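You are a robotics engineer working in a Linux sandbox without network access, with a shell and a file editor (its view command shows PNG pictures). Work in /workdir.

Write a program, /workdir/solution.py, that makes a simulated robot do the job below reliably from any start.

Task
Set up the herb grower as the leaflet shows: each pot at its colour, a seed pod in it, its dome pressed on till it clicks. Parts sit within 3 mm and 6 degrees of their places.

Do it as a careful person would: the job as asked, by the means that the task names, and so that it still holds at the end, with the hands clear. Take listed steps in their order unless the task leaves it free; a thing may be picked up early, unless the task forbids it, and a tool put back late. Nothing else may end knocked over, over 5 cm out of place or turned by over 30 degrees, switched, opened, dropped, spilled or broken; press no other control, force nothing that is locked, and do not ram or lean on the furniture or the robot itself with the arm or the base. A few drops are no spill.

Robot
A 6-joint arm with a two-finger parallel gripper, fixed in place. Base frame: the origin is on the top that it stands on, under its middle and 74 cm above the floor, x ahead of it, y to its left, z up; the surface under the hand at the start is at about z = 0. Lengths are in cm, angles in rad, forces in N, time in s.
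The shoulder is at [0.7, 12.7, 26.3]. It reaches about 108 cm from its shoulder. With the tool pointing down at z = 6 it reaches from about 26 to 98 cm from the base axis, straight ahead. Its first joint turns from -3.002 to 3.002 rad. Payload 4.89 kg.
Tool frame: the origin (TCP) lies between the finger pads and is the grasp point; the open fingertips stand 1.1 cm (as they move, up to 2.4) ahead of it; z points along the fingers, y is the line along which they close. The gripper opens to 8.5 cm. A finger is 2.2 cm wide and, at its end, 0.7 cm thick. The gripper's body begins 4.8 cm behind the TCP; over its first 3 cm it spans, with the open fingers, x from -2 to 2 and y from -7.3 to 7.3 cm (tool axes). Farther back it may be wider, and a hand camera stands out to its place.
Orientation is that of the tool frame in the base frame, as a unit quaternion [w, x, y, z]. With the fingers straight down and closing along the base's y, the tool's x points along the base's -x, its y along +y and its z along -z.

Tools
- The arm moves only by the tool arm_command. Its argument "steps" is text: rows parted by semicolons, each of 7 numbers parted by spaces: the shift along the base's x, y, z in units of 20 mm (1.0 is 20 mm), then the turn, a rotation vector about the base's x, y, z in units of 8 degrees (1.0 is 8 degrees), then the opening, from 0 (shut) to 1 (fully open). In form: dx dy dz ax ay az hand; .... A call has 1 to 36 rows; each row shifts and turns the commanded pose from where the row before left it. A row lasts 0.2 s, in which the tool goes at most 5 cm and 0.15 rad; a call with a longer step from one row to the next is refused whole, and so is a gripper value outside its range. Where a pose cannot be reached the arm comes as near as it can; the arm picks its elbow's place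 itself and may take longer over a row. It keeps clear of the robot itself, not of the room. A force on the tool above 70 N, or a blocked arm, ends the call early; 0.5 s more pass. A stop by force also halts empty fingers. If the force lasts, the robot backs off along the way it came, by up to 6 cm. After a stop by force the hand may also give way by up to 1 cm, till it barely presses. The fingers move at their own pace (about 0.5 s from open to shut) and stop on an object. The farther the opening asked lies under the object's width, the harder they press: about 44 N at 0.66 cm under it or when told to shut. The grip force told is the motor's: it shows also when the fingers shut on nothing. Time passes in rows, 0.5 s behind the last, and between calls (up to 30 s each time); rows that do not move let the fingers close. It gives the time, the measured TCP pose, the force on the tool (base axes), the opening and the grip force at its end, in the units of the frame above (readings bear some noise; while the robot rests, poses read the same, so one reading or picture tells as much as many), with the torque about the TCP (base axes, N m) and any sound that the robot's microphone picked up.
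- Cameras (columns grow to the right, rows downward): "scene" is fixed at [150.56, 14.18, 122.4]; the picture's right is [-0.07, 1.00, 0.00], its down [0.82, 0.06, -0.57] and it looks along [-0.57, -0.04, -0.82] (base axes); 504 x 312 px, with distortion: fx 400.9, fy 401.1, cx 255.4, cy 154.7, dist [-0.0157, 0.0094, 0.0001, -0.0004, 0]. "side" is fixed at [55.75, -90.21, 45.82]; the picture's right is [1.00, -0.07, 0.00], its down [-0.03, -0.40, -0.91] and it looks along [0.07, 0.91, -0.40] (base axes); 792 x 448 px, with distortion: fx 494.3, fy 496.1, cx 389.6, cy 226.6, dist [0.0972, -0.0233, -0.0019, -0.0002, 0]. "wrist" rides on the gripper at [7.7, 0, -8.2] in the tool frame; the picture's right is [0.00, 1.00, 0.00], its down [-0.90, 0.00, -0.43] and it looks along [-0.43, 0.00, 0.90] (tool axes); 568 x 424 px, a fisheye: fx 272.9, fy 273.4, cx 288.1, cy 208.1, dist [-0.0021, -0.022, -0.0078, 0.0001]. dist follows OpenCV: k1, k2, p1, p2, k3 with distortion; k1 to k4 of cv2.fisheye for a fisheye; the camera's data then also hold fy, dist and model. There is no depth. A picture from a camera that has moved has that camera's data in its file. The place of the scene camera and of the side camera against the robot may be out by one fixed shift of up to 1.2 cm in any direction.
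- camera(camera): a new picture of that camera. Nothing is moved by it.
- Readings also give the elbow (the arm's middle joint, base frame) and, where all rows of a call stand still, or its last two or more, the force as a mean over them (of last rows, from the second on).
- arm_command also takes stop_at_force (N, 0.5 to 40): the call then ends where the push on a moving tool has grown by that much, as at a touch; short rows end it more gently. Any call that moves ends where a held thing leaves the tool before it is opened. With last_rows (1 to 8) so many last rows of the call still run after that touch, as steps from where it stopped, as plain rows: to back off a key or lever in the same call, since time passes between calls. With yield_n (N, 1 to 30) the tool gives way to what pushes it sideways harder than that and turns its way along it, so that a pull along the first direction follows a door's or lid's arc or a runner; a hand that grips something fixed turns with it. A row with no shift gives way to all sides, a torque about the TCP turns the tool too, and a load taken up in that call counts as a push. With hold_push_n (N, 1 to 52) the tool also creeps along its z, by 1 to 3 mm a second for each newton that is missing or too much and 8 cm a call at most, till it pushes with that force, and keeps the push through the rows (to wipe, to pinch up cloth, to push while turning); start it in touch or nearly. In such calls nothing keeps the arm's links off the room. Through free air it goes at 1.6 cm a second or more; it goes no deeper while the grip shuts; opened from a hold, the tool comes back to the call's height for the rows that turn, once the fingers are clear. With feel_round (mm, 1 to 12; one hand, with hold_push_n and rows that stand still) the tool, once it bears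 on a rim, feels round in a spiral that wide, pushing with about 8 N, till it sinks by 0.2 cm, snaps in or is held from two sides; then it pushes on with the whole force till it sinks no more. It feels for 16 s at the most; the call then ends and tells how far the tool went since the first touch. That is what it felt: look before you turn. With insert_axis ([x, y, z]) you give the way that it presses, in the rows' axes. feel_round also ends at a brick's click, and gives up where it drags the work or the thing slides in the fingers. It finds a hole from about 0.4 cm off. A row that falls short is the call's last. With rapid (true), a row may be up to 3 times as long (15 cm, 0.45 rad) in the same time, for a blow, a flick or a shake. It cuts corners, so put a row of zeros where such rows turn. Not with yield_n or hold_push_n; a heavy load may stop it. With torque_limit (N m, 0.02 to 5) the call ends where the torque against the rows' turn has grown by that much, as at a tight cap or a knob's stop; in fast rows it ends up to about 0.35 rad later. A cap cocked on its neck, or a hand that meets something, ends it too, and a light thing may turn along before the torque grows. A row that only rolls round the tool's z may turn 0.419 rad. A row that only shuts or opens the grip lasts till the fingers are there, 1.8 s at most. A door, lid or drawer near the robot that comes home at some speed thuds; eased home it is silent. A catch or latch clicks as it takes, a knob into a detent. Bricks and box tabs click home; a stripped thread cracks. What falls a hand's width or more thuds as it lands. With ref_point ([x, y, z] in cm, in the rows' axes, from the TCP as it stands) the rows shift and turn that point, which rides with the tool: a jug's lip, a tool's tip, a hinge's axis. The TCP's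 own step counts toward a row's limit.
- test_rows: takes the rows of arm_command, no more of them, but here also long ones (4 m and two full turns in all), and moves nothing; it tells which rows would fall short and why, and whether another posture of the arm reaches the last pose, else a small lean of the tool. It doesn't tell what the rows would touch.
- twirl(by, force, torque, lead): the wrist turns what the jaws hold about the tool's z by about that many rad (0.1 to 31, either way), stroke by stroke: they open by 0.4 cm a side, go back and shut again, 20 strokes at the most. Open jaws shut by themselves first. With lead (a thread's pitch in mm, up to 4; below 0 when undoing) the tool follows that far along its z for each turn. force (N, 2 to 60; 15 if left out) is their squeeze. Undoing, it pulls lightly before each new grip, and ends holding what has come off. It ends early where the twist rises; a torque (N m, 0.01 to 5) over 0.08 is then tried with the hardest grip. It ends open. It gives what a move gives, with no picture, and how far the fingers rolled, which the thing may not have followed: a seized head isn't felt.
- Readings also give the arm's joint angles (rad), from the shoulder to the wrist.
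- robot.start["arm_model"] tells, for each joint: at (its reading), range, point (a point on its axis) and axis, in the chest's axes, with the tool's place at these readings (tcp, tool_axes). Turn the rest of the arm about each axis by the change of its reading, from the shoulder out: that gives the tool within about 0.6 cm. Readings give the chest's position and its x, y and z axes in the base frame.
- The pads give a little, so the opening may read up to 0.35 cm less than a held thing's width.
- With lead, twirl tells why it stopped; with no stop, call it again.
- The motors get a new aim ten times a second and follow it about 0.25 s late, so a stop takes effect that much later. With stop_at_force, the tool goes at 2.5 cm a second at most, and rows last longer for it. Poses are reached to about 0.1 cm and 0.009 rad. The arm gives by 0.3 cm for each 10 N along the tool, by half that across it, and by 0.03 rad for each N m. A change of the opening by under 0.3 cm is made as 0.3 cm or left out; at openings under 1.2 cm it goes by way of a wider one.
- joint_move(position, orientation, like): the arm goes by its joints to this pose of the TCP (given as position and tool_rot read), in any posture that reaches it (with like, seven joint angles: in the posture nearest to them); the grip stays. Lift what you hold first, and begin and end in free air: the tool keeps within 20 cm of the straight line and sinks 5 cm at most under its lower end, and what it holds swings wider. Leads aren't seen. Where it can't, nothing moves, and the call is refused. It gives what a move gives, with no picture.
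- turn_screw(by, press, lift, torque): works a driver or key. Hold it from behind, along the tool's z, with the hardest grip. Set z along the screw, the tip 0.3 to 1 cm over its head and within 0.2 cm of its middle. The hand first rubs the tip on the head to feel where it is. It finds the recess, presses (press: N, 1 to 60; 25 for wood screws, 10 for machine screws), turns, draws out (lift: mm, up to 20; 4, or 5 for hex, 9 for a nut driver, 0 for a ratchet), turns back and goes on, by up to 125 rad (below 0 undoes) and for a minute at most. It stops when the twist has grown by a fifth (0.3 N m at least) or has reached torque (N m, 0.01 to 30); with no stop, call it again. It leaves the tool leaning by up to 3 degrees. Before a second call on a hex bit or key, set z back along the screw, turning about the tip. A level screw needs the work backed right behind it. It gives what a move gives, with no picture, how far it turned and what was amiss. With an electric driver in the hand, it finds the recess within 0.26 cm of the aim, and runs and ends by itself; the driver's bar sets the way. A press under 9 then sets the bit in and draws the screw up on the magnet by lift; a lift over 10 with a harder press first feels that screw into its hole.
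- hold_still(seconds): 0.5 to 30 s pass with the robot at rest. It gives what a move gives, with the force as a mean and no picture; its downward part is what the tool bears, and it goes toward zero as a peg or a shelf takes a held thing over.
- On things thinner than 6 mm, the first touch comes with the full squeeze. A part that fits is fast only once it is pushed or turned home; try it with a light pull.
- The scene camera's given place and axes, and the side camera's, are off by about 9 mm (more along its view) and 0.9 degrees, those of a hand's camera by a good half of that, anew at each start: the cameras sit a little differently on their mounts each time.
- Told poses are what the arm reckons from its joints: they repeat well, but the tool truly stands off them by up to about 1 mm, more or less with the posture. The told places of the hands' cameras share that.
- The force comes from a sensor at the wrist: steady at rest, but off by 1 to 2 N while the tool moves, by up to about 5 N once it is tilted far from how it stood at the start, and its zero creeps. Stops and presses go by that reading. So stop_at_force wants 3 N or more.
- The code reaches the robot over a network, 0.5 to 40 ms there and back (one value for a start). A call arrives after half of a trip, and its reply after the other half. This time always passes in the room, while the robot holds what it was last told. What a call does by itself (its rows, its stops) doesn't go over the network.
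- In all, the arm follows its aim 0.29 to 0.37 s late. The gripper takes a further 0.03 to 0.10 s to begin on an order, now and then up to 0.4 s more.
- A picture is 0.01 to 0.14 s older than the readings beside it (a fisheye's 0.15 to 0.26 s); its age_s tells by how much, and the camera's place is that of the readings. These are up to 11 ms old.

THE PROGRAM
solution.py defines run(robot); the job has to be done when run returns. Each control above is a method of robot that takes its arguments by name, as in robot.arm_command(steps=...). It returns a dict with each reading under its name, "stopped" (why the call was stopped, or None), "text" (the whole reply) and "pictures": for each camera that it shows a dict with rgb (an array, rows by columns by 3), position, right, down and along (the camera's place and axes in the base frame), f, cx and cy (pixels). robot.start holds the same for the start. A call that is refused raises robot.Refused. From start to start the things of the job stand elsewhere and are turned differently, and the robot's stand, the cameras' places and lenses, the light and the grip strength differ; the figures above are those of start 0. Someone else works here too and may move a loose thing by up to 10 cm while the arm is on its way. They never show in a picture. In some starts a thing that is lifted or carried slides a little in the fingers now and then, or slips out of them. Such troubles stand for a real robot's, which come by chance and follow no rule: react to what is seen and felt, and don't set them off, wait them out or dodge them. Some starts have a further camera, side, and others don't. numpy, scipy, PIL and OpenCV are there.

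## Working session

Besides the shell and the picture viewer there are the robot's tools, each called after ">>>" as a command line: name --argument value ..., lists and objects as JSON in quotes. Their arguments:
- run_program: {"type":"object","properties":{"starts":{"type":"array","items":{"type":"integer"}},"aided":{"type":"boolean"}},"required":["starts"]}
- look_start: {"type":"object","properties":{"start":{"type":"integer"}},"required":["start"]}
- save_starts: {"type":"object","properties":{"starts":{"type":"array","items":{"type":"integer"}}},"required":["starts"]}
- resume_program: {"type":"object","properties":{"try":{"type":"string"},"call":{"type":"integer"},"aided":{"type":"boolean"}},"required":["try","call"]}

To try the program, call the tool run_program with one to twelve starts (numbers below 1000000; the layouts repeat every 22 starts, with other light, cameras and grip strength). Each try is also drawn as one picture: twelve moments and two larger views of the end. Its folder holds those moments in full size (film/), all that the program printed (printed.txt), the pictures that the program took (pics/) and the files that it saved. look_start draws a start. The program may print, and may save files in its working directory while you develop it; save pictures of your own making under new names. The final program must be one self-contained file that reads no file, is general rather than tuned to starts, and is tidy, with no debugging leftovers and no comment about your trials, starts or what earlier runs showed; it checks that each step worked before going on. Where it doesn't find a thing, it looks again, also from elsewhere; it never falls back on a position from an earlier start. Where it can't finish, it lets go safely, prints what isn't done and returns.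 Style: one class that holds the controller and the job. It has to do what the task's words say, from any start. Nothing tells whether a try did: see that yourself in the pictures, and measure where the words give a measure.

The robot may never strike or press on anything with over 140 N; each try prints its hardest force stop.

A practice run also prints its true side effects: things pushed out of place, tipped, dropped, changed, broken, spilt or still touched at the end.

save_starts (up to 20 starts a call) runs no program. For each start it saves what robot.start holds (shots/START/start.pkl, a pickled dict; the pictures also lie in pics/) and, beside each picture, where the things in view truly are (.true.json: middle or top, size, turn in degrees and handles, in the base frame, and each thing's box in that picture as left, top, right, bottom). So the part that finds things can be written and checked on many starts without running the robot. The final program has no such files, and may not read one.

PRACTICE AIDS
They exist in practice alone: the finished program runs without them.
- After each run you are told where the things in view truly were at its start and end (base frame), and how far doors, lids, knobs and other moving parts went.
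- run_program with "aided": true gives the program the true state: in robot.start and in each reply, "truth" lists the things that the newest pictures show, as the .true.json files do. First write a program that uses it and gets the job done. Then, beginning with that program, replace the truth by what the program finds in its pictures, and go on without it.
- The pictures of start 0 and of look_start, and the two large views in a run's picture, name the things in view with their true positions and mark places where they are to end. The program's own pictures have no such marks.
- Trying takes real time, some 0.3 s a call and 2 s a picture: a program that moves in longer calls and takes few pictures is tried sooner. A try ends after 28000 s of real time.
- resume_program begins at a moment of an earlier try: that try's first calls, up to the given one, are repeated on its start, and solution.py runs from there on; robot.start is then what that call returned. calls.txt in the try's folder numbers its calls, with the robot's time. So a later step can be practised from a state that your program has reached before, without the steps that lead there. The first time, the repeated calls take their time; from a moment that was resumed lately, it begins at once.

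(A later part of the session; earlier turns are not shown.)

```bash
cd /workdir && cat src/c_camera.py src/d_finding.py
```

```text
# ---------------------------------------------------------------- pictures

def project(view, local):
    """Pixels of points given in the camera's axes."""
    k = view.dist
    radius = np.hypot(local[..., 0], local[..., 1]) + 1e-9
    angle = np.minimum(np.arctan2(radius, local[..., 2]), 1.4)
    square = angle * angle
    scale = angle * (1 + square * (k[0] + square * (k[1] + square * (k[2] + square * k[3])))) / radius
    return local[..., :2] * scale[..., None] * view.focal + view.centre


def pixels(view, points):
    return project(view, apply(inverse(view.eye), points))


def rays(view, pixel):
    """Directions in the base frame through these pixels."""
    flat = (np.asarray(pixel, float) - view.centre) / view.focal
    bent = np.linalg.norm(flat, axis=-1, keepdims=True) + 1e-9
    angles = np.linspace(0, 1.25, 200)
    table = project(view, np.column_stack([np.sin(angles), 0 * angles, np.cos(angles)]))[:, 0]
    angle = np.interp(bent, (table - view.centre[0]) / view.focal[0], angles)
    return np.concatenate([flat / bent * np.sin(angle), np.cos(angle)], -1) @ view.eye[:3, :3].T


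def sample(image, pixel):
    pixel = np.asarray(pixel, np.float32)
    flat = pixel.reshape(-1, 2)
    padded = np.zeros((len(flat) // 1024 + 1, 1024, 2), np.float32)
    padded.reshape(-1, 2)[:len(flat)] = flat
    values = cv2.remap(image, padded, None, cv2.INTER_LINEAR)
    return values.reshape(-1, *image.shape[2:])[:len(flat)].reshape(pixel.shape[:-1] + image.shape[2:])


def free_area(view, margin):
    """The part of the picture that neither the fingers nor the rim of the lens cover."""
    height, width = view.rgb.shape[:2]
    mask = np.zeros((height, width), np.uint8)
    cv2.circle(mask, tuple(int(c) for c in view.centre), int(view.focal[0] * 1.0), 1, -1)
    half, tip = view.gap / 2, fingertip(view.gap)
    pieces = [[(1.1, half, tip), (1.1, half + 0.7, tip), (1.1, half, tip - 3.8), (1.1, half + 0.7, tip - 3.8)],
              [(0.8, half, tip - 0.8), (0.8, half + 1.3, tip - 0.8), (0.8, half, tip - 4), (0.8, half + 1.6, tip - 4)],
              [(1.9, half + 0.1, tip - 4), (1.9, half + 1.5, tip - 4), (1.9, 0.4, -7.5), (1.9, 2.5, -7.5)],
              [(1.4, half + 0.5, tip - 4.2), (1.4, half + 3.2, tip - 4.2), (1.4, 7.4, -7.5), (1.4, 2, -7.5)]]
    for piece in pieces:
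        for side in (-1, 1):
            corners = np.array(piece) * (1, side, 1)
            outline = pixels(view, apply(view.tool, np.vstack([corners, corners * (-1, 1, 1)])))
            cv2.fillConvexPoly(mask, cv2.convexHull(np.round(outline).astype(np.int32)), 0)
    mask[:1], mask[-14:], mask[:, :1], mask[:, -1:] = 0, 0, 0, 0
    return cv2.erode(mask, np.ones((2 * margin + 1, 2 * margin + 1), np.uint8)).astype(np.float32)


def told_pose(picture):
    rotation = Rotation.from_matrix(np.column_stack([picture["right"], picture["down"], picture["along"]]))
    return pose(picture["position"], rotation.as_matrix())


def make_view(picture, tool, gap, mount):
    """A picture of the hand camera with all that is needed to measure in it."""
    told = told_pose(picture)
    view = Record(rgb=np.ascontiguousarray(picture["rgb"]), told=told, eye=told @ mount, tool=tool, gap=gap,
                  focal=np.array([picture["f"], picture["fy"]]), centre=np.array([picture["cx"], picture["cy"]]),
                  dist=np.asarray(picture["dist"], float))
    view.smooth = cv2.GaussianBlur(view.rgb.astype(np.float32), (0, 0), 0.7)
    view.slopes = [cv2.Scharr(view.smooth, cv2.CV_32F, 1 - k, k) / 32 for k in range(2)]
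    view.free = free_area(view, 3)
    return view


# ---------------------------------------------------------------- fitting shapes to the edges in pictures

SIGHT_STEPS = np.array([0.12, 0.25, 0.4, 0.6, 0.85, 1.15, 1.5, 2, 2.6, 3.3, 4, 4.8, 5.6, 6.5, 7.5, 8.5, 10, 12])


def hidden_by(shape, frame, points, eye, depth):
    """Which of these points (base frame) the shape hides from the eye."""
    back = inverse(frame)
    points, eye = apply(back, points), apply(back, eye)
    sight = points[:, None] + unit(eye - points)[:, None] * SIGHT_STEPS[:, None]
    return shape.field(sight).min(1) < -depth


def hidden(points, view, things):
    """Which of these points any of the things hides in a view."""
    covered = np.zeros(len(points), bool)
    for other in things:
        near = np.linalg.norm(points - other.pose[:3, 3], axis=1) < other.shape.reach + 5
        if near.any():
            covered[near] |= hidden_by(other.shape, other.pose, points[near], view.eye[:3, 3], 0.025)
    return covered


def visible_edges(view, shape, frame, others=()):
    """Edge samples (in the shape's axes) that this view can show."""
    eye = view.eye[:3, 3]
    edges = shape.edges(apply(inverse(frame), eye))
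    edges = edges[~hidden_by(shape, frame, apply(frame, edges[:, :3]), eye, 0.025)]
    points = apply(frame, edges[:, :3])
    steep = np.abs(np.sum(unit(points - eye) * (edges[:, 3:] @ frame[:3, :3].T), 1)) > 0.97
    return edges[(sample(view.free, pixels(view, points)) > 0.99) & ~steep & ~hidden(points, view, others)]


def outline_pixels(view, frame, edges):
    """Pixels of edge samples and the edges' normals in the picture."""
    local = inverse(view.eye) @ frame
    pixel = project(view, apply(local, edges[:, :3]))
    tangent = unit(project(view, apply(local, edges[:, :3] + 0.01 * edges[:, 3:])) - pixel)
    return pixel, tangent[:, ::-1] * (1, -1)


def edge_strength(view, pixel, normal):
    """How strong an edge with this normal is at these pixels."""
    slope_x, slope_y = sample(view.slopes[0], pixel), sample(view.slopes[1], pixel)
    across = slope_x * normal[..., :1] + slope_y * normal[..., 1:]
    along = slope_y * normal[..., :1] - slope_x * normal[..., 1:]
    return np.linalg.norm(across, axis=-1), np.linalg.norm(along, axis=-1)


def find_edges(view, pixel, normal, spread):
    """For each sample the offset along its normal to the likeliest edge, and that edge's weight."""
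    offsets = np.arange(-int(4 * spread + 3), int(4 * spread + 3) + 1) * 0.5
    across, along = edge_strength(view, pixel[:, None] + normal[:, None] * offsets[:, None], normal[:, None])
    before, middle, after = across[:, :-2], across[:, 1:-1], across[:, 2:]
    clear = np.maximum(middle - 1.5 * along[:, 1:-1], 0) * ((middle > before) & (middle >= after))
    weight = clear ** 2 / (clear ** 2 + 4.0 ** 2)
    merit = weight * (clear + 1) ** 0.25 * np.exp(-0.5 * (offsets[1:-1] / (1.3 * spread)) ** 2)
    best = np.arange(len(pixel)), merit.argmax(1)
    bend = before[best] - 2 * middle[best] + after[best]
    fine = np.clip(0.25 * (before[best] - after[best]) / np.minimum(bend, -1e-6), -0.25, 0.25)
    return offsets[1:-1][best[1]] + fine, weight[best]


def best_shift(view, pixel, normal, spread):
    """The shift in the picture that lays a whole outline best on the edges there."""
    every = len(pixel) // 250 + 1
    shifts = grid(*[np.linspace(-2 * spread, 2 * spread, 21)] * 2)
    across, along = edge_strength(view, pixel[::every] + shifts[:, None], normal[::every])
    clear = np.maximum(across - along, 0)
    return shifts[np.argmax(np.mean(clear / (clear + 6), 1) * np.exp(-np.sum(shifts ** 2, 1) / (6 * spread) ** 2))]


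def edge_terms(view, frame, edges, spread):
    """Offsets to the edges found, their weights, and how they change with the pose and with the camera's mount."""
    pixel, normal = outline_pixels(view, frame, edges)
    if spread > 3:
        offset, weight = normal @ best_shift(view, pixel, normal, spread), np.ones(len(pixel))
    else:
        offset, weight = find_edges(view, pixel, normal, spread)
        weight = weight / (1 + (offset / (0.7 * spread)) ** 2) ** 2
    points = apply(frame, edges[:, :3])
    local = apply(inverse(view.eye), points)
    slope = np.column_stack([np.sum((project(view, local + 0.01 * axis) - pixel) * normal, 1) / 0.01
                             for axis in np.eye(3)])
    pull = slope @ view.eye[:3, :3].T
    by_pose = np.hstack([pull, np.cross(points - frame[:3, 3], pull)])
    by_mount = np.hstack([-slope, np.cross(slope, local)])
    return offset, weight, by_pose, by_mount


def nudged(frame, step):
    return pose(frame[:3, 3] + step[:3], turn(step[3:]) @ frame[:3, :3])


def fit(shape, guess, views, slack, spreads=(4, 2.5, 1.5, 1, 0.8), others=()):
    """Fit a shape's pose to the views; slack is how far (shift x, y, z, turn x, y, z) the guess may be off."""
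    stiffness = np.diag(1 / np.square(slack)) if np.ndim(slack) == 1 else slack
    frame = guess
    for spread in spreads:
        seen = [(view, visible_edges(view, shape, frame, others)) for view in views]
        for _ in range(2):
            error = np.concatenate([frame[:3, 3] - guess[:3, 3], turn_vector(frame[:3, :3] @ guess[:3, :3].T)])
            matrix, vector = stiffness.copy(), -stiffness @ error
            for view, edges in seen:
                if len(edges):
                    offset, weight, by_pose, _ = edge_terms(view, frame, edges, spread)
                    weighted = by_pose.T * weight / (2 * spread) ** 2
                    matrix, vector = matrix + weighted @ by_pose, vector + weighted @ offset
            frame = nudged(frame, np.linalg.solve(matrix, vector))
    return Record(pose=frame, score=agreement(shape, frame, views, others))


def best_fit(shape, guesses, views, slack, spreads=(4, 2.5, 1.5, 1, 0.8), others=()):
    """The best of the fits from several guesses, each given with the lead in score that it needs to be believed."""
    matches = [(fit(shape, guess, views, slack, spreads, others), doubt) for guess, doubt in guesses]
    return max(matches, key=lambda entry: entry[0].score - entry[1])[0]


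def agreement(shape, frame, views, others=()):
    """The share of a shape's edges that the views confirm."""
    total, count = 0.0, 0
    for view in views:
        edges = visible_edges(view, shape, frame, others)
        if len(edges):
            offset, weight = find_edges(view, *outline_pixels(view, frame, edges), 0.8)
            total, count = total + np.sum(weight * np.exp(-0.5 * (offset / 0.9) ** 2)), count + len(edges)
    return total / (count + 5)



# ---------------------------------------------------------------- finding things

CELL = 0.4
WORKSPACE = ((8, 120), (-70, 70))


def tints(colours):
    logs = np.log(np.asarray(colours, np.float32) + 8)
    return np.stack([logs[..., 0] - logs[..., 1], logs[..., 2] - logs[..., 1], logs.mean(-1)], -1)


def likeness(item, tint):
    return np.exp(-0.5 * np.sum(np.square((tint - item.tint) / item.tolerance), -1))


def table_tint(views):
    points = grid(np.arange(25, 80.0), np.arange(-25, 25.0), [0])
    seen = [(view, pixels(view, points)) for view in views]
    return np.median(np.vstack([tints(sample(view.smooth, at)[sample(view.free, at) > 0.99]) for view, at in seen]), 0)


def unexplained(view, things):
    """A view in which the edges of these things are blanked out."""
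    lines = np.zeros(view.free.shape, np.uint8)
    for known in things:
        edges = visible_edges(view, known.shape, known.pose, without(things, [known]))
        ends = [pixels(view, apply(known.pose, edges[:, :3] + side * edges[:, 3:])) for side in (-0.2, 0.2)]
        cv2.polylines(lines, list(np.round(np.stack(ends, 1) * 16).astype(np.int32)), False, 1, 2, shift=4)
    return Record(**{**vars(view), "free": view.free * (1 - lines)})


def from_above(views, level, region, taken):
    """The views laid over each other on a level plane: each one's weight and tints, and their mean edge directions.
    Left out is what these things stand on or hide."""
    xs, ys = (np.arange(*span, CELL) for span in region)
    points = grid(xs, ys, [level]).reshape(len(xs), len(ys), 3).astype(np.float32)
    vacant, tall = np.ones(points.shape[:2], bool), []
    for other in taken:
        near = np.linalg.norm((points - other.pose[:3, 3])[..., :2], axis=-1) < other.shape.reach + 1
        heights = apply(other.pose, other.shape.skin)[:, 2]
        for z in np.percentile(heights, (5, 60)):
            vacant[near] &= other.shape.field(apply(inverse(other.pose), points[near] * (1, 1, 0) + z * Z)) > 0.2
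        tall += [(other, heights.max())] * int(heights.max() > level + 3 and other.shape.reach > 15)
    layers, edges, total = [], 0, 0
    for view in views:
        at, sight = pixels(view, points), view.eye[:3, 3] - points
        length = np.linalg.norm(sight, axis=-1)
        weight = vacant * (sample(view.free, at) > 0.9) * (sight[..., 2] / length) ** 4 * np.minimum(40 / length, 1.5) ** 2
        for other, top in tall:
            rising = sight[::3, ::3] / sight[::3, ::3, 2:]
            gaps = [other.shape.field(apply(inverse(other.pose), points[::3, ::3] + rising * (z - level)))
                    for z in np.linspace(level, top, 10)]
            weight *= cv2.resize(np.min(gaps, 0), weight.shape[::-1]) > other.kind.margin
        image = sample(view.smooth, at)
        along_x, along_y = (cv2.Scharr(image, cv2.CV_32F, k, 1 - k) / 32 for k in range(2))
        doubled = np.sum((along_x + 1j * along_y) ** 2, -1)
        edges, total = edges + weight * doubled / (np.abs(doubled) + 9.0 ** 2), total + weight
        layers.append((weight, tints(image)))
    total = np.maximum(total, 0.25)
    return Record(points=points, edges=edges / total, layers=[(weight / total, tint) for weight, tint in layers])


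def stencils(rest, yaw):
    """What a resting thing looks like from above: its edge directions and its area, about its middle."""
    frame = pose(rotation=turn(Z * yaw)) @ rest.pose
    edges = rest.shape.edges(apply(inverse(frame), 60 * Z))
    points, tangents = apply(frame, edges[:, :3]), edges[:, 3:] @ frame[:3, :3].T
    keep = (np.abs(points[:, 2] - rest.level) < 1.5) & (np.abs(tangents[:, 2]) < 0.5)
    middle = points[:, :2].mean(0)
    half = int(np.abs(points[:, :2] - middle).max() / CELL) + 2
    lines = np.zeros((2 * half + 1,) * 2, complex)
    cells = np.round((points[keep, :2] - middle) / CELL).astype(int) + half
    np.add.at(lines, tuple(cells.T), -(tangents[keep, 0] + 1j * tangents[keep, 1]) ** 2 / keep.sum())
    steps = np.arange(-half, half + 1) * CELL
    inside = rest.shape.field(apply(inverse(frame), grid(steps + middle[0], steps + middle[1], [0.5, rest.level - 0.3])))
    area = (inside.reshape(*lines.shape, 2).min(-1) < 0.05).astype(float)
    return shifted(frame, -np.append(middle, 0)), lines, area / area.sum()


def guesses(item, rest, floors, views, table, region, taken, count):
    """The likeliest poses of a thing that rests in this way, away from the things already taken."""
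    found = []
    for floor in floors:
        higher = [other for other in taken if highest(other.shape, other.pose) > floor + rest.level - 0.3]
        plan = from_above(views, floor + rest.level, region, higher)
        colour = sum(weight * likeness(item, tint - table) for weight, tint in plan.layers)
        maps = [np.float32(part) for part in (plan.edges.real, plan.edges.imag, colour)]
        best, frames = np.zeros(colour.shape), np.zeros(colour.shape + (4, 4))
        for yaw in np.linspace(0, rest.period, int(rest.period * rest.shape.reach / 1.1) + 1, endpoint=False):
            frame, lines, area = stencils(rest, yaw)
            real, imaginary, paint = (cv2.filter2D(part, -1, stencil, borderType=cv2.BORDER_CONSTANT)
                                      for part, stencil in zip(maps, (lines.real, lines.imag, area)))
            merit = np.maximum(real + imaginary + 0.1, 0) * (paint + 0.05)
            better = merit > best
            best[better], frames[better] = merit[better], frame
        for cell in zip(*np.nonzero((best == cv2.dilate(best, np.ones((7, 7)))) & (best > 0.02))):
            found.append((best[cell], shifted(frames[cell], plan.points[cell] * (1, 1, 0) + floor * Z)))
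    return [frame for _, frame in sorted(found, key=lambda entry: -entry[0])[:count]]


def thing(item, frame, shape=None, score=1.0):
    return Record(kind=item, shape=shape or item.shape, pose=frame, score=score)


def obstacle(name, shape, frame, margin):
    return thing(Record(name=name, shape=shape, margin=margin, grips=[]), frame)


def target(frame, cost=0.0, rim=None, approach=(3 * Z, 1.2 * Z, -0.6 * Z), force=4):
    """A pose to bring a part to: a seat with this rim, or a place on the table that is approached by these offsets."""
    return Record(pose=frame, cost=cost, rim=rim, approach=approach, force=force)


def tipped_targets(upright):
    """A dome cannot lie on its side, nor can the hand turn it right over so near the table. So it is stood on the edge
    of its rim and drawn back and down, which rolls it between the pads till it falls upright."""
    targets = []
    for tilt, direction in grid((1.15, 1.25, 1.4), np.arange(12) * np.pi / 6):
        ahead, pads = heading(direction), upright.pose[:3, 3] + 1.5 * Z
        frame = swung(shifted(upright.pose, 1.1 * Z), pads, tilt * np.cross(Z, ahead))
        targets.append(target(frame, upright.cost + 8 * tilt, None, (4 * Z + 2 * ahead, Z + 2 * ahead, 0 * Z), 28))
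    return targets


def without(items, unwanted):
    return [item for item in items if not any(item is other for other in unwanted)]


def best_views(views, point, count):
    """The views that show the surroundings of this point nearest and most squarely."""
    def worth(view):
        sight = point - view.eye[:3, 3]
        shown = sample(view.free, pixels(view, point + grid(*[(-2, 0, 2)] * 3))).mean()
        return shown * np.dot(unit(sight), view.eye[:3, 2]) / np.dot(sight, sight)
    return [view for view in sorted(views, key=worth, reverse=True)[:count] if worth(view) > 0]


def paint(part, views, table, others):
    """How like its own colour the views are where this part should show."""
    middle = centre_of(part.shape, pose())
    core = np.vstack([middle + (part.shape.skin - middle) * scale for scale in (0.6, (0.8, 0.8, 0.92))])
    core = apply(part.pose, core[part.shape.field(core) < 0])
    shares = [[0]]
    for view in views:
        at = pixels(view, core)
        shown = (sample(view.free, at) > 0.99) & ~hidden(core, view, others)
        shares.append(likeness(part.kind, tints(sample(view.smooth, at[shown])) - table))
    return np.concatenate(shares).mean()


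def misfit(part, others):
    """How deep a part would reach into the table or into other things, or how high it would hover over them."""
    skin = apply(part.pose, part.shape.skin)
    gap = min([other.shape.field(apply(inverse(other.pose), skin)).min() for other in others] + [skin[:, 2].min()])
    return max(-gap, min(gap, skin[:, 2].min() - RAIL_TOP))


def match(item, shape, guess, views, table, taken, rough=False):
    """A thing fitted to the views from a guess. Its score tells how sure that is, its rank which of two is better."""
    near, lean = best_views(views, centre_of(shape, guess), 5), 0.1 if shape.round else 0.03
    if rough:
        guess = fit(shape, guess, near, (1.5, 1.5, 1.5, 0.001, 0.001, 0.001), (5,), taken).pose
    fitted = fit(shape, guess, near, (1, 1, 0.4, lean, lean, 0.15), (2.5, 1.8, 1.3, 0.9), taken)
    part = thing(item, fitted.pose, shape)
    colour, fault = paint(part, near, table, taken), 0.25 * max(0, misfit(part, taken) - 0.4)
    part.terms = fitted.score, colour, misfit(part, taken)
    part.score = fitted.score * min(1, 0.4 + 2 * colour) - fault
    part.rank = part.score * (0.7 + colour) * (0.9 if fitted.pose[2, 2] < -0.7 else 1)
    return part


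def distinct(parts):
    """The best of these matches at each place, best first."""
    found = []
    for part in sorted(parts, key=lambda part: -part.rank):
        middle = centre_of(part.shape, part.pose)
        if all(np.linalg.norm(middle - centre_of(other.shape, other.pose)) > 2.8 for other in found):
            found.append(part)
    return found


def find(item, views, table, region, taken, count=1, perches=()):
    """The best matches for a kind of thing that rests on the table, or on something as high as one of the perches."""
    return distinct(match(item, rest.shape, guess, views, table, taken)
                    for rest in item.rests for floors in (rest.floors, perches)
                    for guess in guesses(item, rest, floors, views, table, region, taken, count + 5))


def settle(part, views, table, taken):
    """The best match near a rough one for a part that may have come to rest in any way."""
    shape, frame = part.kind.shape, part.pose
    angles = np.arange(8) * np.pi / 7 if shape.round else (0, 0.2, 0.4, np.pi)
    spins = [angle * frame[:3, :3] @ axis for angle in angles
             for axis in ring(1, 0, int(1 + 12 * np.sin(angle)) if shape.round else 4)[:, :3]]
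    trials = [match(part.kind, shape, swung(frame, centre_of(shape, frame), spin), views, table, taken, True) for spin in spins]
    best = distinct([match(part.kind, part.shape, frame, views, table, taken)] + trials)[0]
    return distinct([best, match(part.kind, best.shape, best.pose, views, table, taken)])[0]


def rest_guesses(part, eye):
    """How a part may truly lie where it was seen: as seen, flat on a floor, end for end, or aslant on a mat's edge."""
    shape, middle = part.shape, centre_of(part.shape, part.pose)
    ups = [(part.pose @ twin)[:3, :3] @ rest.pose[2, :3] for rest in part.kind.rests for twin in part.kind.twins]
    flat, sight = swung(part.pose, middle, np.cross(max(ups, key=lambda up: up[2]), Z)), unit(middle - eye)
    lies = [(flat, floor, 0) for floor in FLOORS]
    if shape.round:
        lies += [(swung(flat, middle, np.pi * (X if abs(flat[2, 2]) > 0.5 else Z)), floor, 0.04) for floor in FLOORS]
        lies += [(swung(flat, middle, (0.2 + k % 2 * 0.07) * heading(k * np.pi / 12)), 0, 0.04) for k in range(24)]
    found = [(part.pose, 0.08)]
    for frame, floor, doubt in lies:
        rise = floor - lowest(shape, frame)
        if abs(rise) < (0.75 if shape.round else 0.4):
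            found.append((shifted(frame, sight * rise / sight[2]), doubt))
    return found


def heaps(views, table, taken):
    """Large coloured things that are not part of the kit, as blocks to keep clear of."""
    plan = from_above(views, 4, WORKSPACE, taken)
    gaudy = sum(weight * (np.linalg.norm((tint - table)[..., :2] - (-0.07, 0.08), axis=-1) > 0.25)
                for weight, tint in plan.layers) > 0.5
    found = []
    solid_parts = cv2.morphologyEx(np.uint8(gaudy), cv2.MORPH_OPEN, np.ones((17, 17)))
    labels = cv2.connectedComponents(np.uint8(gaudy) & cv2.dilate(solid_parts, np.ones((13, 13))))[1]
    for label in np.unique(labels[solid_parts > 0]):
        outline = cv2.convexHull(plan.points[labels == label][:, :2].copy())[:, 0]
        middle = outline.mean(0)
        shape = solid([prism(outline - middle, 0, 11, cell=0.2)], [loop(outline - middle, z, 1) for z in (0, 11)])
        found.append(obstacle("heap", shape, pose([*middle, 0]), 0.5))
    return found


def bare_spots(views, table, outline, taken):
    """Points of the table inside an outline, and for each how far it is to anything but the bare table top."""
    plan = from_above(views, 0.4, WORKSPACE, taken)
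    inside = plane_field(outline, cell=CELL)(plan.points[..., 0], plan.points[..., 1]) < 0
    wooden = sum(weight * (np.linalg.norm((tint - table)[..., :2], axis=-1) < 0.13) for weight, tint in plan.layers)
    bare = inside & (cv2.blur(wooden, (3, 3)) > 0.5)
    return plan.points * (1, 1, 0), CELL * cv2.distanceTransform(np.uint8(bare), cv2.DIST_L2, 5)


def label_tint(views, deck, x):
    """The colour of the label in front of the deck's hole at x, without its white lettering."""
    points = apply(deck.pose, grid(x + np.linspace(-2, 2, 21), LABEL_ROW + np.linspace(-0.6, 0.6, 7), [0.8]))
    seen = np.vstack([tints(sample(view.smooth, pixels(view, points))) for view in best_views(views, points.mean(0), 2)])
    return np.median(seen[seen[:, 2] <= np.median(seen[:, 2])], 0)


def calibrate(views, things, mount):
    """How the hand camera truly sits, from things that lie level and were seen from many sides."""
    for spread in (6, 5, 4, 3.1, 2, 2, 1.5, 1.5, 1, 1, 1, 0.8, 0.8):
        size = 6 + 6 * len(things)
        matrix, vector = np.diag(1 / np.square([1, 1, 1, 0.02, 0.02, 0.02] + [1, 1, 1, 0.002, 0.002, 0.1] * len(things))), np.zeros(size)
        matrix[8, 8], vector[8] = 1e4, -1e4 * things[0].pose[2, 3]
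        for k, seen in enumerate(things):
            index = np.r_[0:6, 6 + 6 * k:12 + 6 * k]
            vector[index[9:11]] = np.cross(seen.pose[:3, 2], Z)[:2] * matrix[index[9], index[9]]
            for view in views:
                edges = visible_edges(view, seen.shape, seen.pose)
                if len(edges):
                    offset, weight, by_pose, by_mount = edge_terms(view, seen.pose, edges, spread)
                    terms = np.hstack([by_mount, by_pose])
                    weighted = terms.T * weight / 4
                    matrix[np.ix_(index, index)] += weighted @ terms
                    vector[index] += weighted @ offset
        step = np.linalg.solve(matrix, vector).reshape(-1, 6)
        mount = mount @ pose(step[0, :3], turn(step[0, 3:]))
        for seen, change in zip(things, step[1:]):
            seen.pose = nudged(seen.pose, change)
        for view in views:
            view.eye = view.told @ mount
    return mount
```

```bash
cd /workdir && cat src/e_arm.py src/f_seeing.py
```

```text
# ---------------------------------------------------------------- the controller and the job

SURVEY = ((28, 30, 0.2), (28, -15, 0.2), (28, -60, 0.2), (48, -52, 0.25), (48, -24, 0.25), (48, 4, 0.25), (48, 32, 0.25),
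          (72, 30, 0.45), (72, 8, 0.45), (72, -14, 0.45))  # the camera's radius, azimuth (degrees) and pitch
SWINGS = (0, -11, 11)
AROUND = (0, 1.2, -1.2, 0.7, -0.7, 1.7, -1.7, 0.35, -0.35)  # directions to look from, turned from the radial one
PROBES = [np.zeros(3)] * 3 + [radius * heading(2.4 * k) for k, radius in enumerate(0.06 * np.sqrt(np.arange(1, 15)))]
SLIDES = (0, 0.4, 0.8, 1.3, 1.8, 2.3, 2.8)  # how far a part may have slid down between the fingers
LET_GO = 0.8  # how much wider than a part the fingers open to leave it
REACH = 109  # how far from the first joint a part can still be taken
NUDGED = 10  # how far someone else may have moved a loose part
TRIES = 8


class Gardener:
    """Sets up the herb grower in the leaflet's order, with the hand camera as its eye."""

    def __init__(self, robot):
        self.robot = robot
        self.opening = FULL_GAP
        self.mount = np.eye(4)
        self.kinds = kit()
        self.stand = obstacle("stand", stand_shape(), pose(), 0.5)
        self.things, self.built, self.overview, self.shunned = [], [], [], []
        self.base = self.table = self.outline = self.held = self.post_axis = None
        self.clicked = False
        self.read(robot.start)
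        self.learn_arm(robot.start)

    # ------------------------------------------------------------ the arm's geometry

    def learn_arm(self, start):
        model = start["arm_model"]
        points, spins = np.array(model["point"]), np.array(model["axis"])
        side = spins[1]
        in_plane = points - np.outer(points @ side, side)
        self.shoulder = points[0] + start["chest position"]
        self.upper_arm = np.linalg.norm(in_plane[3] - in_plane[1])
        self.forearm = np.linalg.norm(in_plane[4] - in_plane[3])
        self.side_step = (points[5] - points[0]) @ side
        self.wrist_step = (points[5] - points[6]) @ spins[5]
        self.hand_length = (model["tcp"] - points[5]) @ spins[6]
        self.limits = np.delete(np.array(model["range"]), 2, 0) + (0.06, -0.06)
        self.limits[2, 0], self.limits[4], self.limits[5] = 0.2, (0.35, np.pi - 0.35), (-3, 3)
        self.camera_in_tool = inverse(self.tool) @ told_pose(start["pictures"]["wrist"])

    def joints(self, frame):
        """The joint angles for a tool pose in the elbow-up posture, or None if it is out of reach."""
        x_axis, z_axis = frame[:3, 0], frame[:3, 2]
        wrist = frame[:3, 3] - self.hand_length * z_axis - self.shoulder
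        spread = np.hypot(wrist[0], wrist[1])
        if spread < self.side_step + 4:
            return None
        pan = bearing(wrist) - np.arcsin(self.side_step / spread)
        out, side = heading(pan), heading(pan + np.pi / 2)
        slope = np.arctan2(-z_axis[2], z_axis @ out)
        link = np.sin(slope) * out + np.cos(slope) * Z
        target = wrist - self.wrist_step * link
        radius, height = target @ out, target[2]
        cosine = (radius ** 2 + height ** 2 - self.upper_arm ** 2 - self.forearm ** 2) / (
            2 * self.upper_arm * self.forearm)
        if abs(cosine) > 1:
            return None
        elbow = np.arccos(cosine)
        lift = np.arctan2(radius, height) - np.arctan2(self.forearm * np.sin(elbow),
                                                       self.upper_arm + self.forearm * cosine)
        angles = np.array([pan, lift, elbow, lift + elbow + np.pi / 2 - slope, np.arccos(np.clip(z_axis @ side, -1, 1)),
                           np.arctan2(frame[:3, 1] @ link, -x_axis @ link)])
        return angles if np.all((angles > self.limits[:, 0]) & (angles < self.limits[:, 1])) else None

    def forward(self, angles):
        """The tool pose for these joint angles, and balls (centre, radius) that cover the forearm and the wrist."""
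        pan, lift, elbow, pitch, swing, roll = angles
        out, side = heading(pan), heading(pan + np.pi / 2)
        slope = lift + elbow + np.pi / 2 - pitch
        upper, lower, link = (np.sin(a) * out + np.cos(a) * Z for a in (lift, lift + elbow, slope))
        z_axis = np.sin(swing) * np.cross(side, link) + np.cos(swing) * side
        x_axis = -np.cos(roll) * link - np.sin(roll) * np.cross(z_axis, link)
        end = self.shoulder + self.upper_arm * upper + self.forearm * lower
        bend = end + self.side_step * side
        tcp = bend + self.wrist_step * link + self.hand_length * z_axis
        centres = [end - 20 * lower, end - 10 * lower, end, (end + bend) / 2, bend, bend + self.wrist_step * link / 2]
        return (pose(tcp, np.column_stack([x_axis, np.cross(z_axis, x_axis), z_axis])),
                np.column_stack([centres, np.full(len(centres), 5.5)]))

    def clearance(self, frames, balls, but=(), floor=MAT_TOP):
        """How near the hand (these balls) and the arm come to anything at these tool poses; -inf if out of reach.
        The fingers may come as low as floor."""
        postures = [self.joints(frame) for frame in frames]
        if any(angles is None for angles in postures):
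            return -np.inf
        hand = np.vstack([np.column_stack([apply(frame, balls[:, :3]), balls[:, 3]]) for frame in frames])
        whole = np.vstack([hand] + [self.forward(angles)[1] for angles in postures])
        least = min(5.0, np.min(whole[:, 2] - whole[:, 3] - np.where(whole[:, 3] < 1.2, floor, MAT_TOP)))
        for other in [self.stand] + without(self.things, but):
            near = hand if other is self.stand else whole
            near = near[np.linalg.norm(near[:, :3] - other.pose[:3, 3], axis=1) - near[:, 3] < other.shape.reach + 5]
            if len(near):
                gaps = other.shape.field(apply(inverse(other.pose), near[:, :3])) - near[:, 3]
                least = min(least, gaps.min() - other.kind.margin)
        return least

    def strain(self, frame):
        """How awkward a tool pose is for the arm."""
        angles = self.joints(frame)
        return (angle_between(frame[:3, 2], -Z) + 0.08 * angles[5] ** 2 + 4 * max(0, 0.6 - angles[2])
                + 3 * max(0, angles[2] - 2.55) + 2 * max(0, abs(angles[4] - np.pi / 2) - 0.8))

    def carried(self):
        """Balls that cover the hand and what it holds, with room for that to slide."""
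        balls = hand_balls(max(self.gap, self.opening))
        if self.held:
            skin = apply(self.held.in_hand, self.held.shape.skin)
            balls = np.vstack([balls, np.column_stack([skin, np.full(len(skin), 1.5)])])
        return balls

    # ------------------------------------------------------------ moving

    def read(self, reply):
        w, x, y, z = reply["tool_rot"]
        self.tool = pose(reply["position"], Rotation.from_quat([x, y, z, w]).as_matrix())
        self.gap, self.squeeze = reply["finger_gap"], reply["gripper_force"]
        sounds = " ".join(words for words in reply.get("text", "").splitlines() if words.startswith("heard"))
        self.clicked = self.clicked or "snap" in sounds or "click" in sounds

    def rows(self, path, pace):
        """Rows that lead from where the tool stands through these poses; pace is the longest step on each leg."""
        rows, last = [], self.tool
        for frame, step in zip(path, np.broadcast_to(pace, len(path))):
            shift, spin = frame[:3, 3] - last[:3, 3], turn_vector(frame[:3, :3] @ last[:3, :3].T)
            count = int(max(np.linalg.norm(shift) / step, np.linalg.norm(spin) / (0.035 * step)) + 0.999) or 1
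            numbers = [*(shift / 2 / count), *(np.degrees(spin) / 8 / count), self.opening / FULL_GAP]
            rows += [" ".join(f"{number:.5f}" for number in numbers)] * count
            last = frame
        return rows

    def follow(self, path, pace=4.0, **options):
        """Pass through these poses. Returns why the move was stopped, or None."""
        rows = self.rows(path, pace)
        for first in range(0, len(rows), 36):
            reply = self.robot.arm_command(steps=";".join(rows[first:first + 36]), **options)
            self.read(reply)
            if reply["stopped"]:
                return reply["stopped"]
        return None

    def hover(self, goal):
        """Come down on a pose nearby. The arm ignores tiny steps, so each correction ends in a short stroke."""
        for _ in range(3):
            if self.follow([shifted(goal, 0.5 * Z), goal], (0.5, 0.17), stop_at_force=6):
                return
            if np.linalg.norm((self.tool - goal)[:2, 3]) < 0.03 and distance(self.tool, goal)[1] < 0.005:
                return

    def set_fingers(self, opening):
        self.opening = float(np.clip(opening, 0, FULL_GAP))
        self.follow([self.tool] * 2)

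    def sweep(self, start, end):
        """Tool poses on the way from one pose to another when all joints turn evenly."""
        first, last = self.joints(start), self.joints(end)
        if first is None or last is None:
            return [end]
        fine = [self.forward(first + part * (last - first))[0] for part in np.linspace(0, 1, 7)]
        length = max(np.max(np.array(distance(a, b)) / (3.9, 0.135)) for a, b in zip(fine, fine[1:]))
        parts = np.linspace(0, 1, int(6 * length) + 2)[1:-1]
        return [self.forward(first + part * (last - first))[0] for part in parts] + [end]

    def raised(self, frame, balls, height):
        """This pose, lifted till nothing of the hand is lower than height, and drawn in where that is out of reach."""
        bottom = np.min(apply(frame, balls[:, :3])[:, 2] - balls[:, 3])
        lifted = shifted(frame, Z * max(0, height - bottom))
        inwards = unit((self.shoulder - frame[:3, 3]) * (1, 1, 0))
        for step in (0, 2, 4, 6, 9, 12, 16, -3, -6, -10):
            if self.joints(shifted(lifted, step * inwards)) is not None:
                return shifted(lifted, step * inwards)
        return lifted

    def route(self, goal):
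        """The lowest way up, across and down to the goal that keeps clear of everything, or None."""
        balls, but = self.carried(), [self.held]
        ends = [self.clearance([end], balls, but) for end in (self.tool, goal)]
        if ends[1] == -np.inf:
            return None
        shift, spin = distance(self.tool, goal)
        if shift < 5 and spin < 0.3 and self.clearance(self.sweep(self.tool, goal), balls, but) > min(*ends, 2) - 0.3:
            return [goal]
        ways = []
        for height in range(12, 42, 3):
            top, over = self.raised(self.tool, balls, height), self.raised(goal, balls, height)
            legs = [self.sweep(self.tool, top), self.sweep(top, over), self.sweep(over, goal)]
            needs = (min(ends[0], 2) - 0.3, 2, min(ends[1], 2) - 0.3)
            lack = max(need - self.clearance(leg, balls, but) for leg, need in zip(legs, needs))
            ways.append((lack, [frame for leg in legs for frame in leg]))
            if lack <= 0:
                break
        lack, way = min(ways, key=lambda entry: entry[0])
        if lack > 1.2:
            return None
        return self.lowered(way, balls) if self.held else way

    def lowered(self, way, balls):
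        """The same way as low as the things below it allow, so that a part that slips has not far to fall."""
        loose = [part for part in without(self.things, self.built + [self.held]) if part.kind.grips]
        frames, heights = [self.tool] + way, []
        for frame in frames:
            hand = apply(frame, balls[:, :3])
            low = hand[hand[:, 2] < hand[:, 2].min() + 6, :2]
            level = max([2] + [highest(part.shape, part.pose) for part in loose
                               if cdist(low, apply(part.pose, part.shape.skin)[:, :2]).min() < NUDGED + 2])
            spare, sink = np.min(hand[:, 2] - balls[:, 3]) - level, 0
            while sink + 1 <= spare and self.clearance([shifted(frame, -(sink + 1) * Z)], balls, [self.held]) > 1.2:
                sink += 1
            heights.append(frame[2, 3] - sink)
        heights[0], heights[-1] = self.tool[2, 3], way[-1][2, 3]
        progress = np.cumsum([0] + [np.linalg.norm((a - b)[:2, 3]) for a, b in zip(frames, way)])
        slopes = np.max(np.array(heights) - np.abs(progress[:, None] - progress), 1)
        frames = [shifted(frame, min(0, height - frame[2, 3]) * Z) for frame, height in zip(frames, slopes)]
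        return [frame for last, frame in zip(frames, frames[1:-1]) if max(distance(last, frame)) > 0.02] + way[-1:]

    def travel(self, goal):
        """Go to a pose through free air, and tell whether the tool got there."""
        way = self.route(goal)
        return way is not None and not self.follow(way, 2.5 if self.held else 4.0) and distance(self.tool, goal)[0] < 1

    # ------------------------------------------------------------ looking

    def camera_pose(self, target, direction, pitch, reach):
        """The tool pose that shows the target from this far, looking along direction and pitch away from plumb."""
        along = np.sin(pitch) * heading(direction) - np.cos(pitch) * Z
        eye = pose(target - reach * along, axes(along, heading(direction + np.pi / 2)))
        return eye @ inverse(self.camera_in_tool @ self.mount)

    def picture(self):
        self.read(self.robot.hold_still(seconds=0.5))
        return make_view(self.robot.camera(camera="wrist")["pictures"]["wrist"], self.tool, self.gap, self.mount)

    def survey(self, swing=0):
        """Pictures of the whole table from high above everything on it; swing (degrees) shifts them all."""
        if not self.held:
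            self.opening = FULL_GAP
        self.follow([self.raised(self.tool, self.carried(), 35)])
        views = []
        for radius, azimuth, pitch in SURVEY:
            direction = np.radians(azimuth + swing)
            eye = self.shoulder * (1, 1, 0) + radius * heading(direction) + 44 * Z
            self.follow(self.sweep(self.tool, self.raised(self.camera_pose(eye, direction, pitch, 0), self.carried(), 28)))
            views.append(self.picture())
        return views

    def look_at(self, point, turns, pitch, reach, count=1):
        """Pictures of a point from the first of these directions (from the radial one) that the arm can take."""
        views = []
        for spin in turns:
            for lean in (pitch, pitch + 0.25, pitch + 0.5):
                goal = self.camera_pose(point, bearing(point - self.shoulder) + spin, lean, reach)
                if len(views) < count and self.clearance([goal], self.carried(), [self.held]) > 2 and self.travel(goal):
                    views.append(self.picture())
                    break
        return views

    def known(self, name):
        return [part for part in self.things if part.kind.name == name]

    def add(self, name, views):
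        """Look in the views for the things of a kind that are missing, and tell whether all are known now."""
        item = self.kinds[name]
        missing = item.count - len(self.known(name))
        if missing:
            views = [unexplained(view, self.things) for view in views]
            for part in find(item, views, self.table, WORKSPACE, self.things, missing)[:missing]:
                if part.score > 0.36:
                    self.note_down(part)
        return len(self.known(name)) == item.count

    def note_down(self, part):
        """Of the post's two ends, the one that first lay nearer to the arm is its foot."""
        self.things.append(part)
        if part.kind.name == "post":
            if self.post_axis is None:
                self.post_axis = centre_of(part.shape, part.pose) - self.shoulder
            if part.pose[:3, 2] @ self.post_axis < 0:
                part.pose = part.pose @ pose(POST_LENGTH * Z, turn(X * np.pi))

    def learn_camera(self):
        """Find the base and the deck, and learn from them how the hand camera truly sits."""
        for swing in SWINGS:
            self.things, views = [], self.survey(swing)
            self.table = table_tint(views)
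            if self.add("base", views) and self.add("deck", views):
                self.add("leaflet", views)
                self.base = self.things[0]
                middle = apply(self.base.pose, 7 * Z)
                for turns, pitch in (((1.7, 1.3, 2.1), 0.55), ((0, 0.4, -0.4), 0.15), ((-1.7, -1.3, -2.1), 0.55)):
                    views += self.look_at(middle, turns, pitch, 32)
                self.things, self.built = self.things[:2], [self.base]
                self.mount = calibrate(views, self.things, self.mount)
                return views
        raise RuntimeError("the base and the deck were not found")

    def take_stock(self):
        """Find everything on the table."""
        views = self.overview = self.learn_camera()
        self.add("leaflet", views)
        self.things += heaps(views, self.table, self.things)
        if not all([self.add(name, views) for name in self.kinds]):
            views = self.survey(SWINGS[1])
            for name in self.kinds:
                self.add(name, views)
        feet = np.vstack([apply(part.pose, part.shape.skin) for part in self.things])
        self.outline = cv2.convexHull(np.float32(feet[feet[:, 2] < 3, :2]))[:, 0]

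    def read_labels(self):
        """The kind of pot that the label at each of the deck's holes asks for."""
        deck, = self.known("deck")
        pots = [item for item in self.kinds.values() if item.name.endswith(" pot")]
        white = self.kinds["post"].tint
        labels = [label_tint(self.overview, deck, x) - self.table for x, _ in DECK_HOLES]
        kinship = np.array([[unit((label - white)[:2]) @ unit((item.tint - white)[:2]) for item in pots] for label in labels])
        return [pots[k].name for k in linear_sum_assignment(kinship, maximize=True)[1]]

    def spot(self, name, views, region):
        """Look in the views for a part that may lie anywhere, check the likely places from near by, and tell whether
        it was found."""
        scene = self.table, self.things
        views = [unexplained(view, self.things) for view in views]
        rough = find(self.kinds[name], views, self.table, region, self.things, perches=PERCHES)
        rough = [part for part in rough if np.linalg.norm((centre_of(part.shape, part.pose) - self.shoulder)[:2]) < REACH]
        for part in distinct(settle(part, views, *scene) for part in rough[:4]):
            if part.score > 0.27:
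                middle = centre_of(part.shape, part.pose)
                close = self.look_at(middle, AROUND, 0.45, 20 + part.shape.reach, count=3)
                close = [unexplained(view, self.things) for view in close] + best_views(views, middle, 3 - len(close))
                self.note("rough", part, part.score)
                part = settle(part, close, *scene)
                self.note("close", part, part.score, part.terms)
                if part.score > 0.36:
                    self.note_down(part)
                    return True
        return False

    def search(self, name, last=None):
        """Look for a missing part round the point where it was last, then all over the table."""
        if last is not None:
            views = self.look_at(last * (1, 1, 0), AROUND, 0.3, 38, count=3)
            if views and self.spot(name, views, [(middle - 30, middle + 30) for middle in last[:2]]):
                return
        for swing in SWINGS:
            if self.spot(name, self.survey(swing), WORKSPACE):
                return

    def lose(self, part):
        """Forget where a part was, and look for it."""
        self.things = without(self.things, [part])
        if part.kind.name == "post":
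            self.post_axis = part.pose[:3, 2]
        self.search(part.kind.name, centre_of(part.shape, part.pose))

    def track(self, part, views):
        """Measure a loose part again where it was last seen, and tell whether the newest view shows it there."""
        lean, others = 0.05 if part.shape.round else 0.008, without(self.things, [part])
        guesses = rest_guesses(part, views[-1].eye[:3, 3])
        match = best_fit(part.shape, guesses, views, (0.3, 0.3, 0.04, lean, lean, 0.05), others=others)
        if agreement(part.shape, match.pose, views[-1:], others) < 0.3:
            return False
        part.pose = match.pose
        return True

    def move_built(self, base_pose):
        level = pose(base_pose[:3, 3] * (1, 1, 0), axes(Z, base_pose[:3, 0]))
        change = level @ inverse(self.base.pose)
        for part in self.built:
            part.pose = change @ part.pose

    def track_base(self, view):
        """Measure the base again, with all that is built on it, and tell whether it is still there."""
        match = fit(self.base.shape, self.base.pose, [view], (0.3, 0.3, 0.01, 0.0005, 0.0005, 0.02), (3.1, 2, 1.3, 0.9),
                    without(self.things, [self.base]))
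        self.note("base", match)
        if match.score > 0.3:
            self.move_built(match.pose)
        return match.score > 0.3

    def find_base(self):
        """Look for the base after it has been moved."""
        middle = apply(self.base.pose, 7 * Z)
        views = self.look_at(middle, AROUND, 0.3, 42, count=3)
        region = [(centre - 32, centre + 32) for centre in middle[:2]]
        matches = find(self.base.kind, views, self.table, region, without(self.things, self.built)) if views else []
        if matches and matches[0].score > 0.2:
            self.move_built(matches[0].pose)

    def track_held(self, view, slides):
        """Measure how the held part sits between the fingers; it may have slid or swung in them."""
        part = self.held
        part.pose = self.tool @ part.in_hand
        pads = apply(self.tool, grid([-1, 0, 1], [0], fingertip(self.gap) - np.arange(3)))
        pivot, across, upward = pads[4], self.tool[:3, 1], self.tool[:3, :3] @ part.upward
        guesses = [(shifted(swung(part.pose, pivot, swing * across), -slide * Z), 0.12 * bool(slide) + 0.18 * bool(swing))
                   for slide in slides for swing in (0, -0.1, 0.1, -0.25, 0.25)]
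        guesses[1:] = [guess for guess in guesses[1:] if part.shape.field(apply(inverse(guess[0]), pads)).min() < 0]
        stiffness = block_diag(np.eye(3) / 0.15 ** 2 + np.outer(upward, upward) / 0.04 ** 2 + np.outer(across, across) / 0.08 ** 2,
                               np.eye(3) / 0.01 ** 2 - np.outer(across, across) * (1 / 0.01 ** 2 - 1 / 0.03 ** 2))
        lever = np.eye(6)
        lever[:3, 3:] = np.cross(pivot - part.pose[:3, 3], np.eye(3))
        match = best_fit(part.shape, guesses, [view], lever.T @ stiffness @ lever, (2.5, 1.8, 1.3, 0.9),
                         without(self.things, [part]))
        self.note("held", match, part.pose)
        if match.score > 0.33:
            part.pose, part.in_hand = match.pose, inverse(self.tool) @ match.pose

    def track_seat(self, view, step):
        """The pose of a step's seat, from the edges of its support round the seat's rim; None if it is gone."""
        base_seen, support = self.track_base(view), step.support
        shape = excerpt(support.shape, step.rim, step.extent)
        match = fit(shape, support.pose, [view], (0.07, 0.07, 0.005, 0.0005, 0.0005, 0.002), (1.5, 1, 0.8),
                    without(self.things, [support]))
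        self.note("seat", match)
        if base_seen or match.score > 0.45:
            return (match.pose if match.score > 0.3 else support.pose) @ step.place
        return None
```

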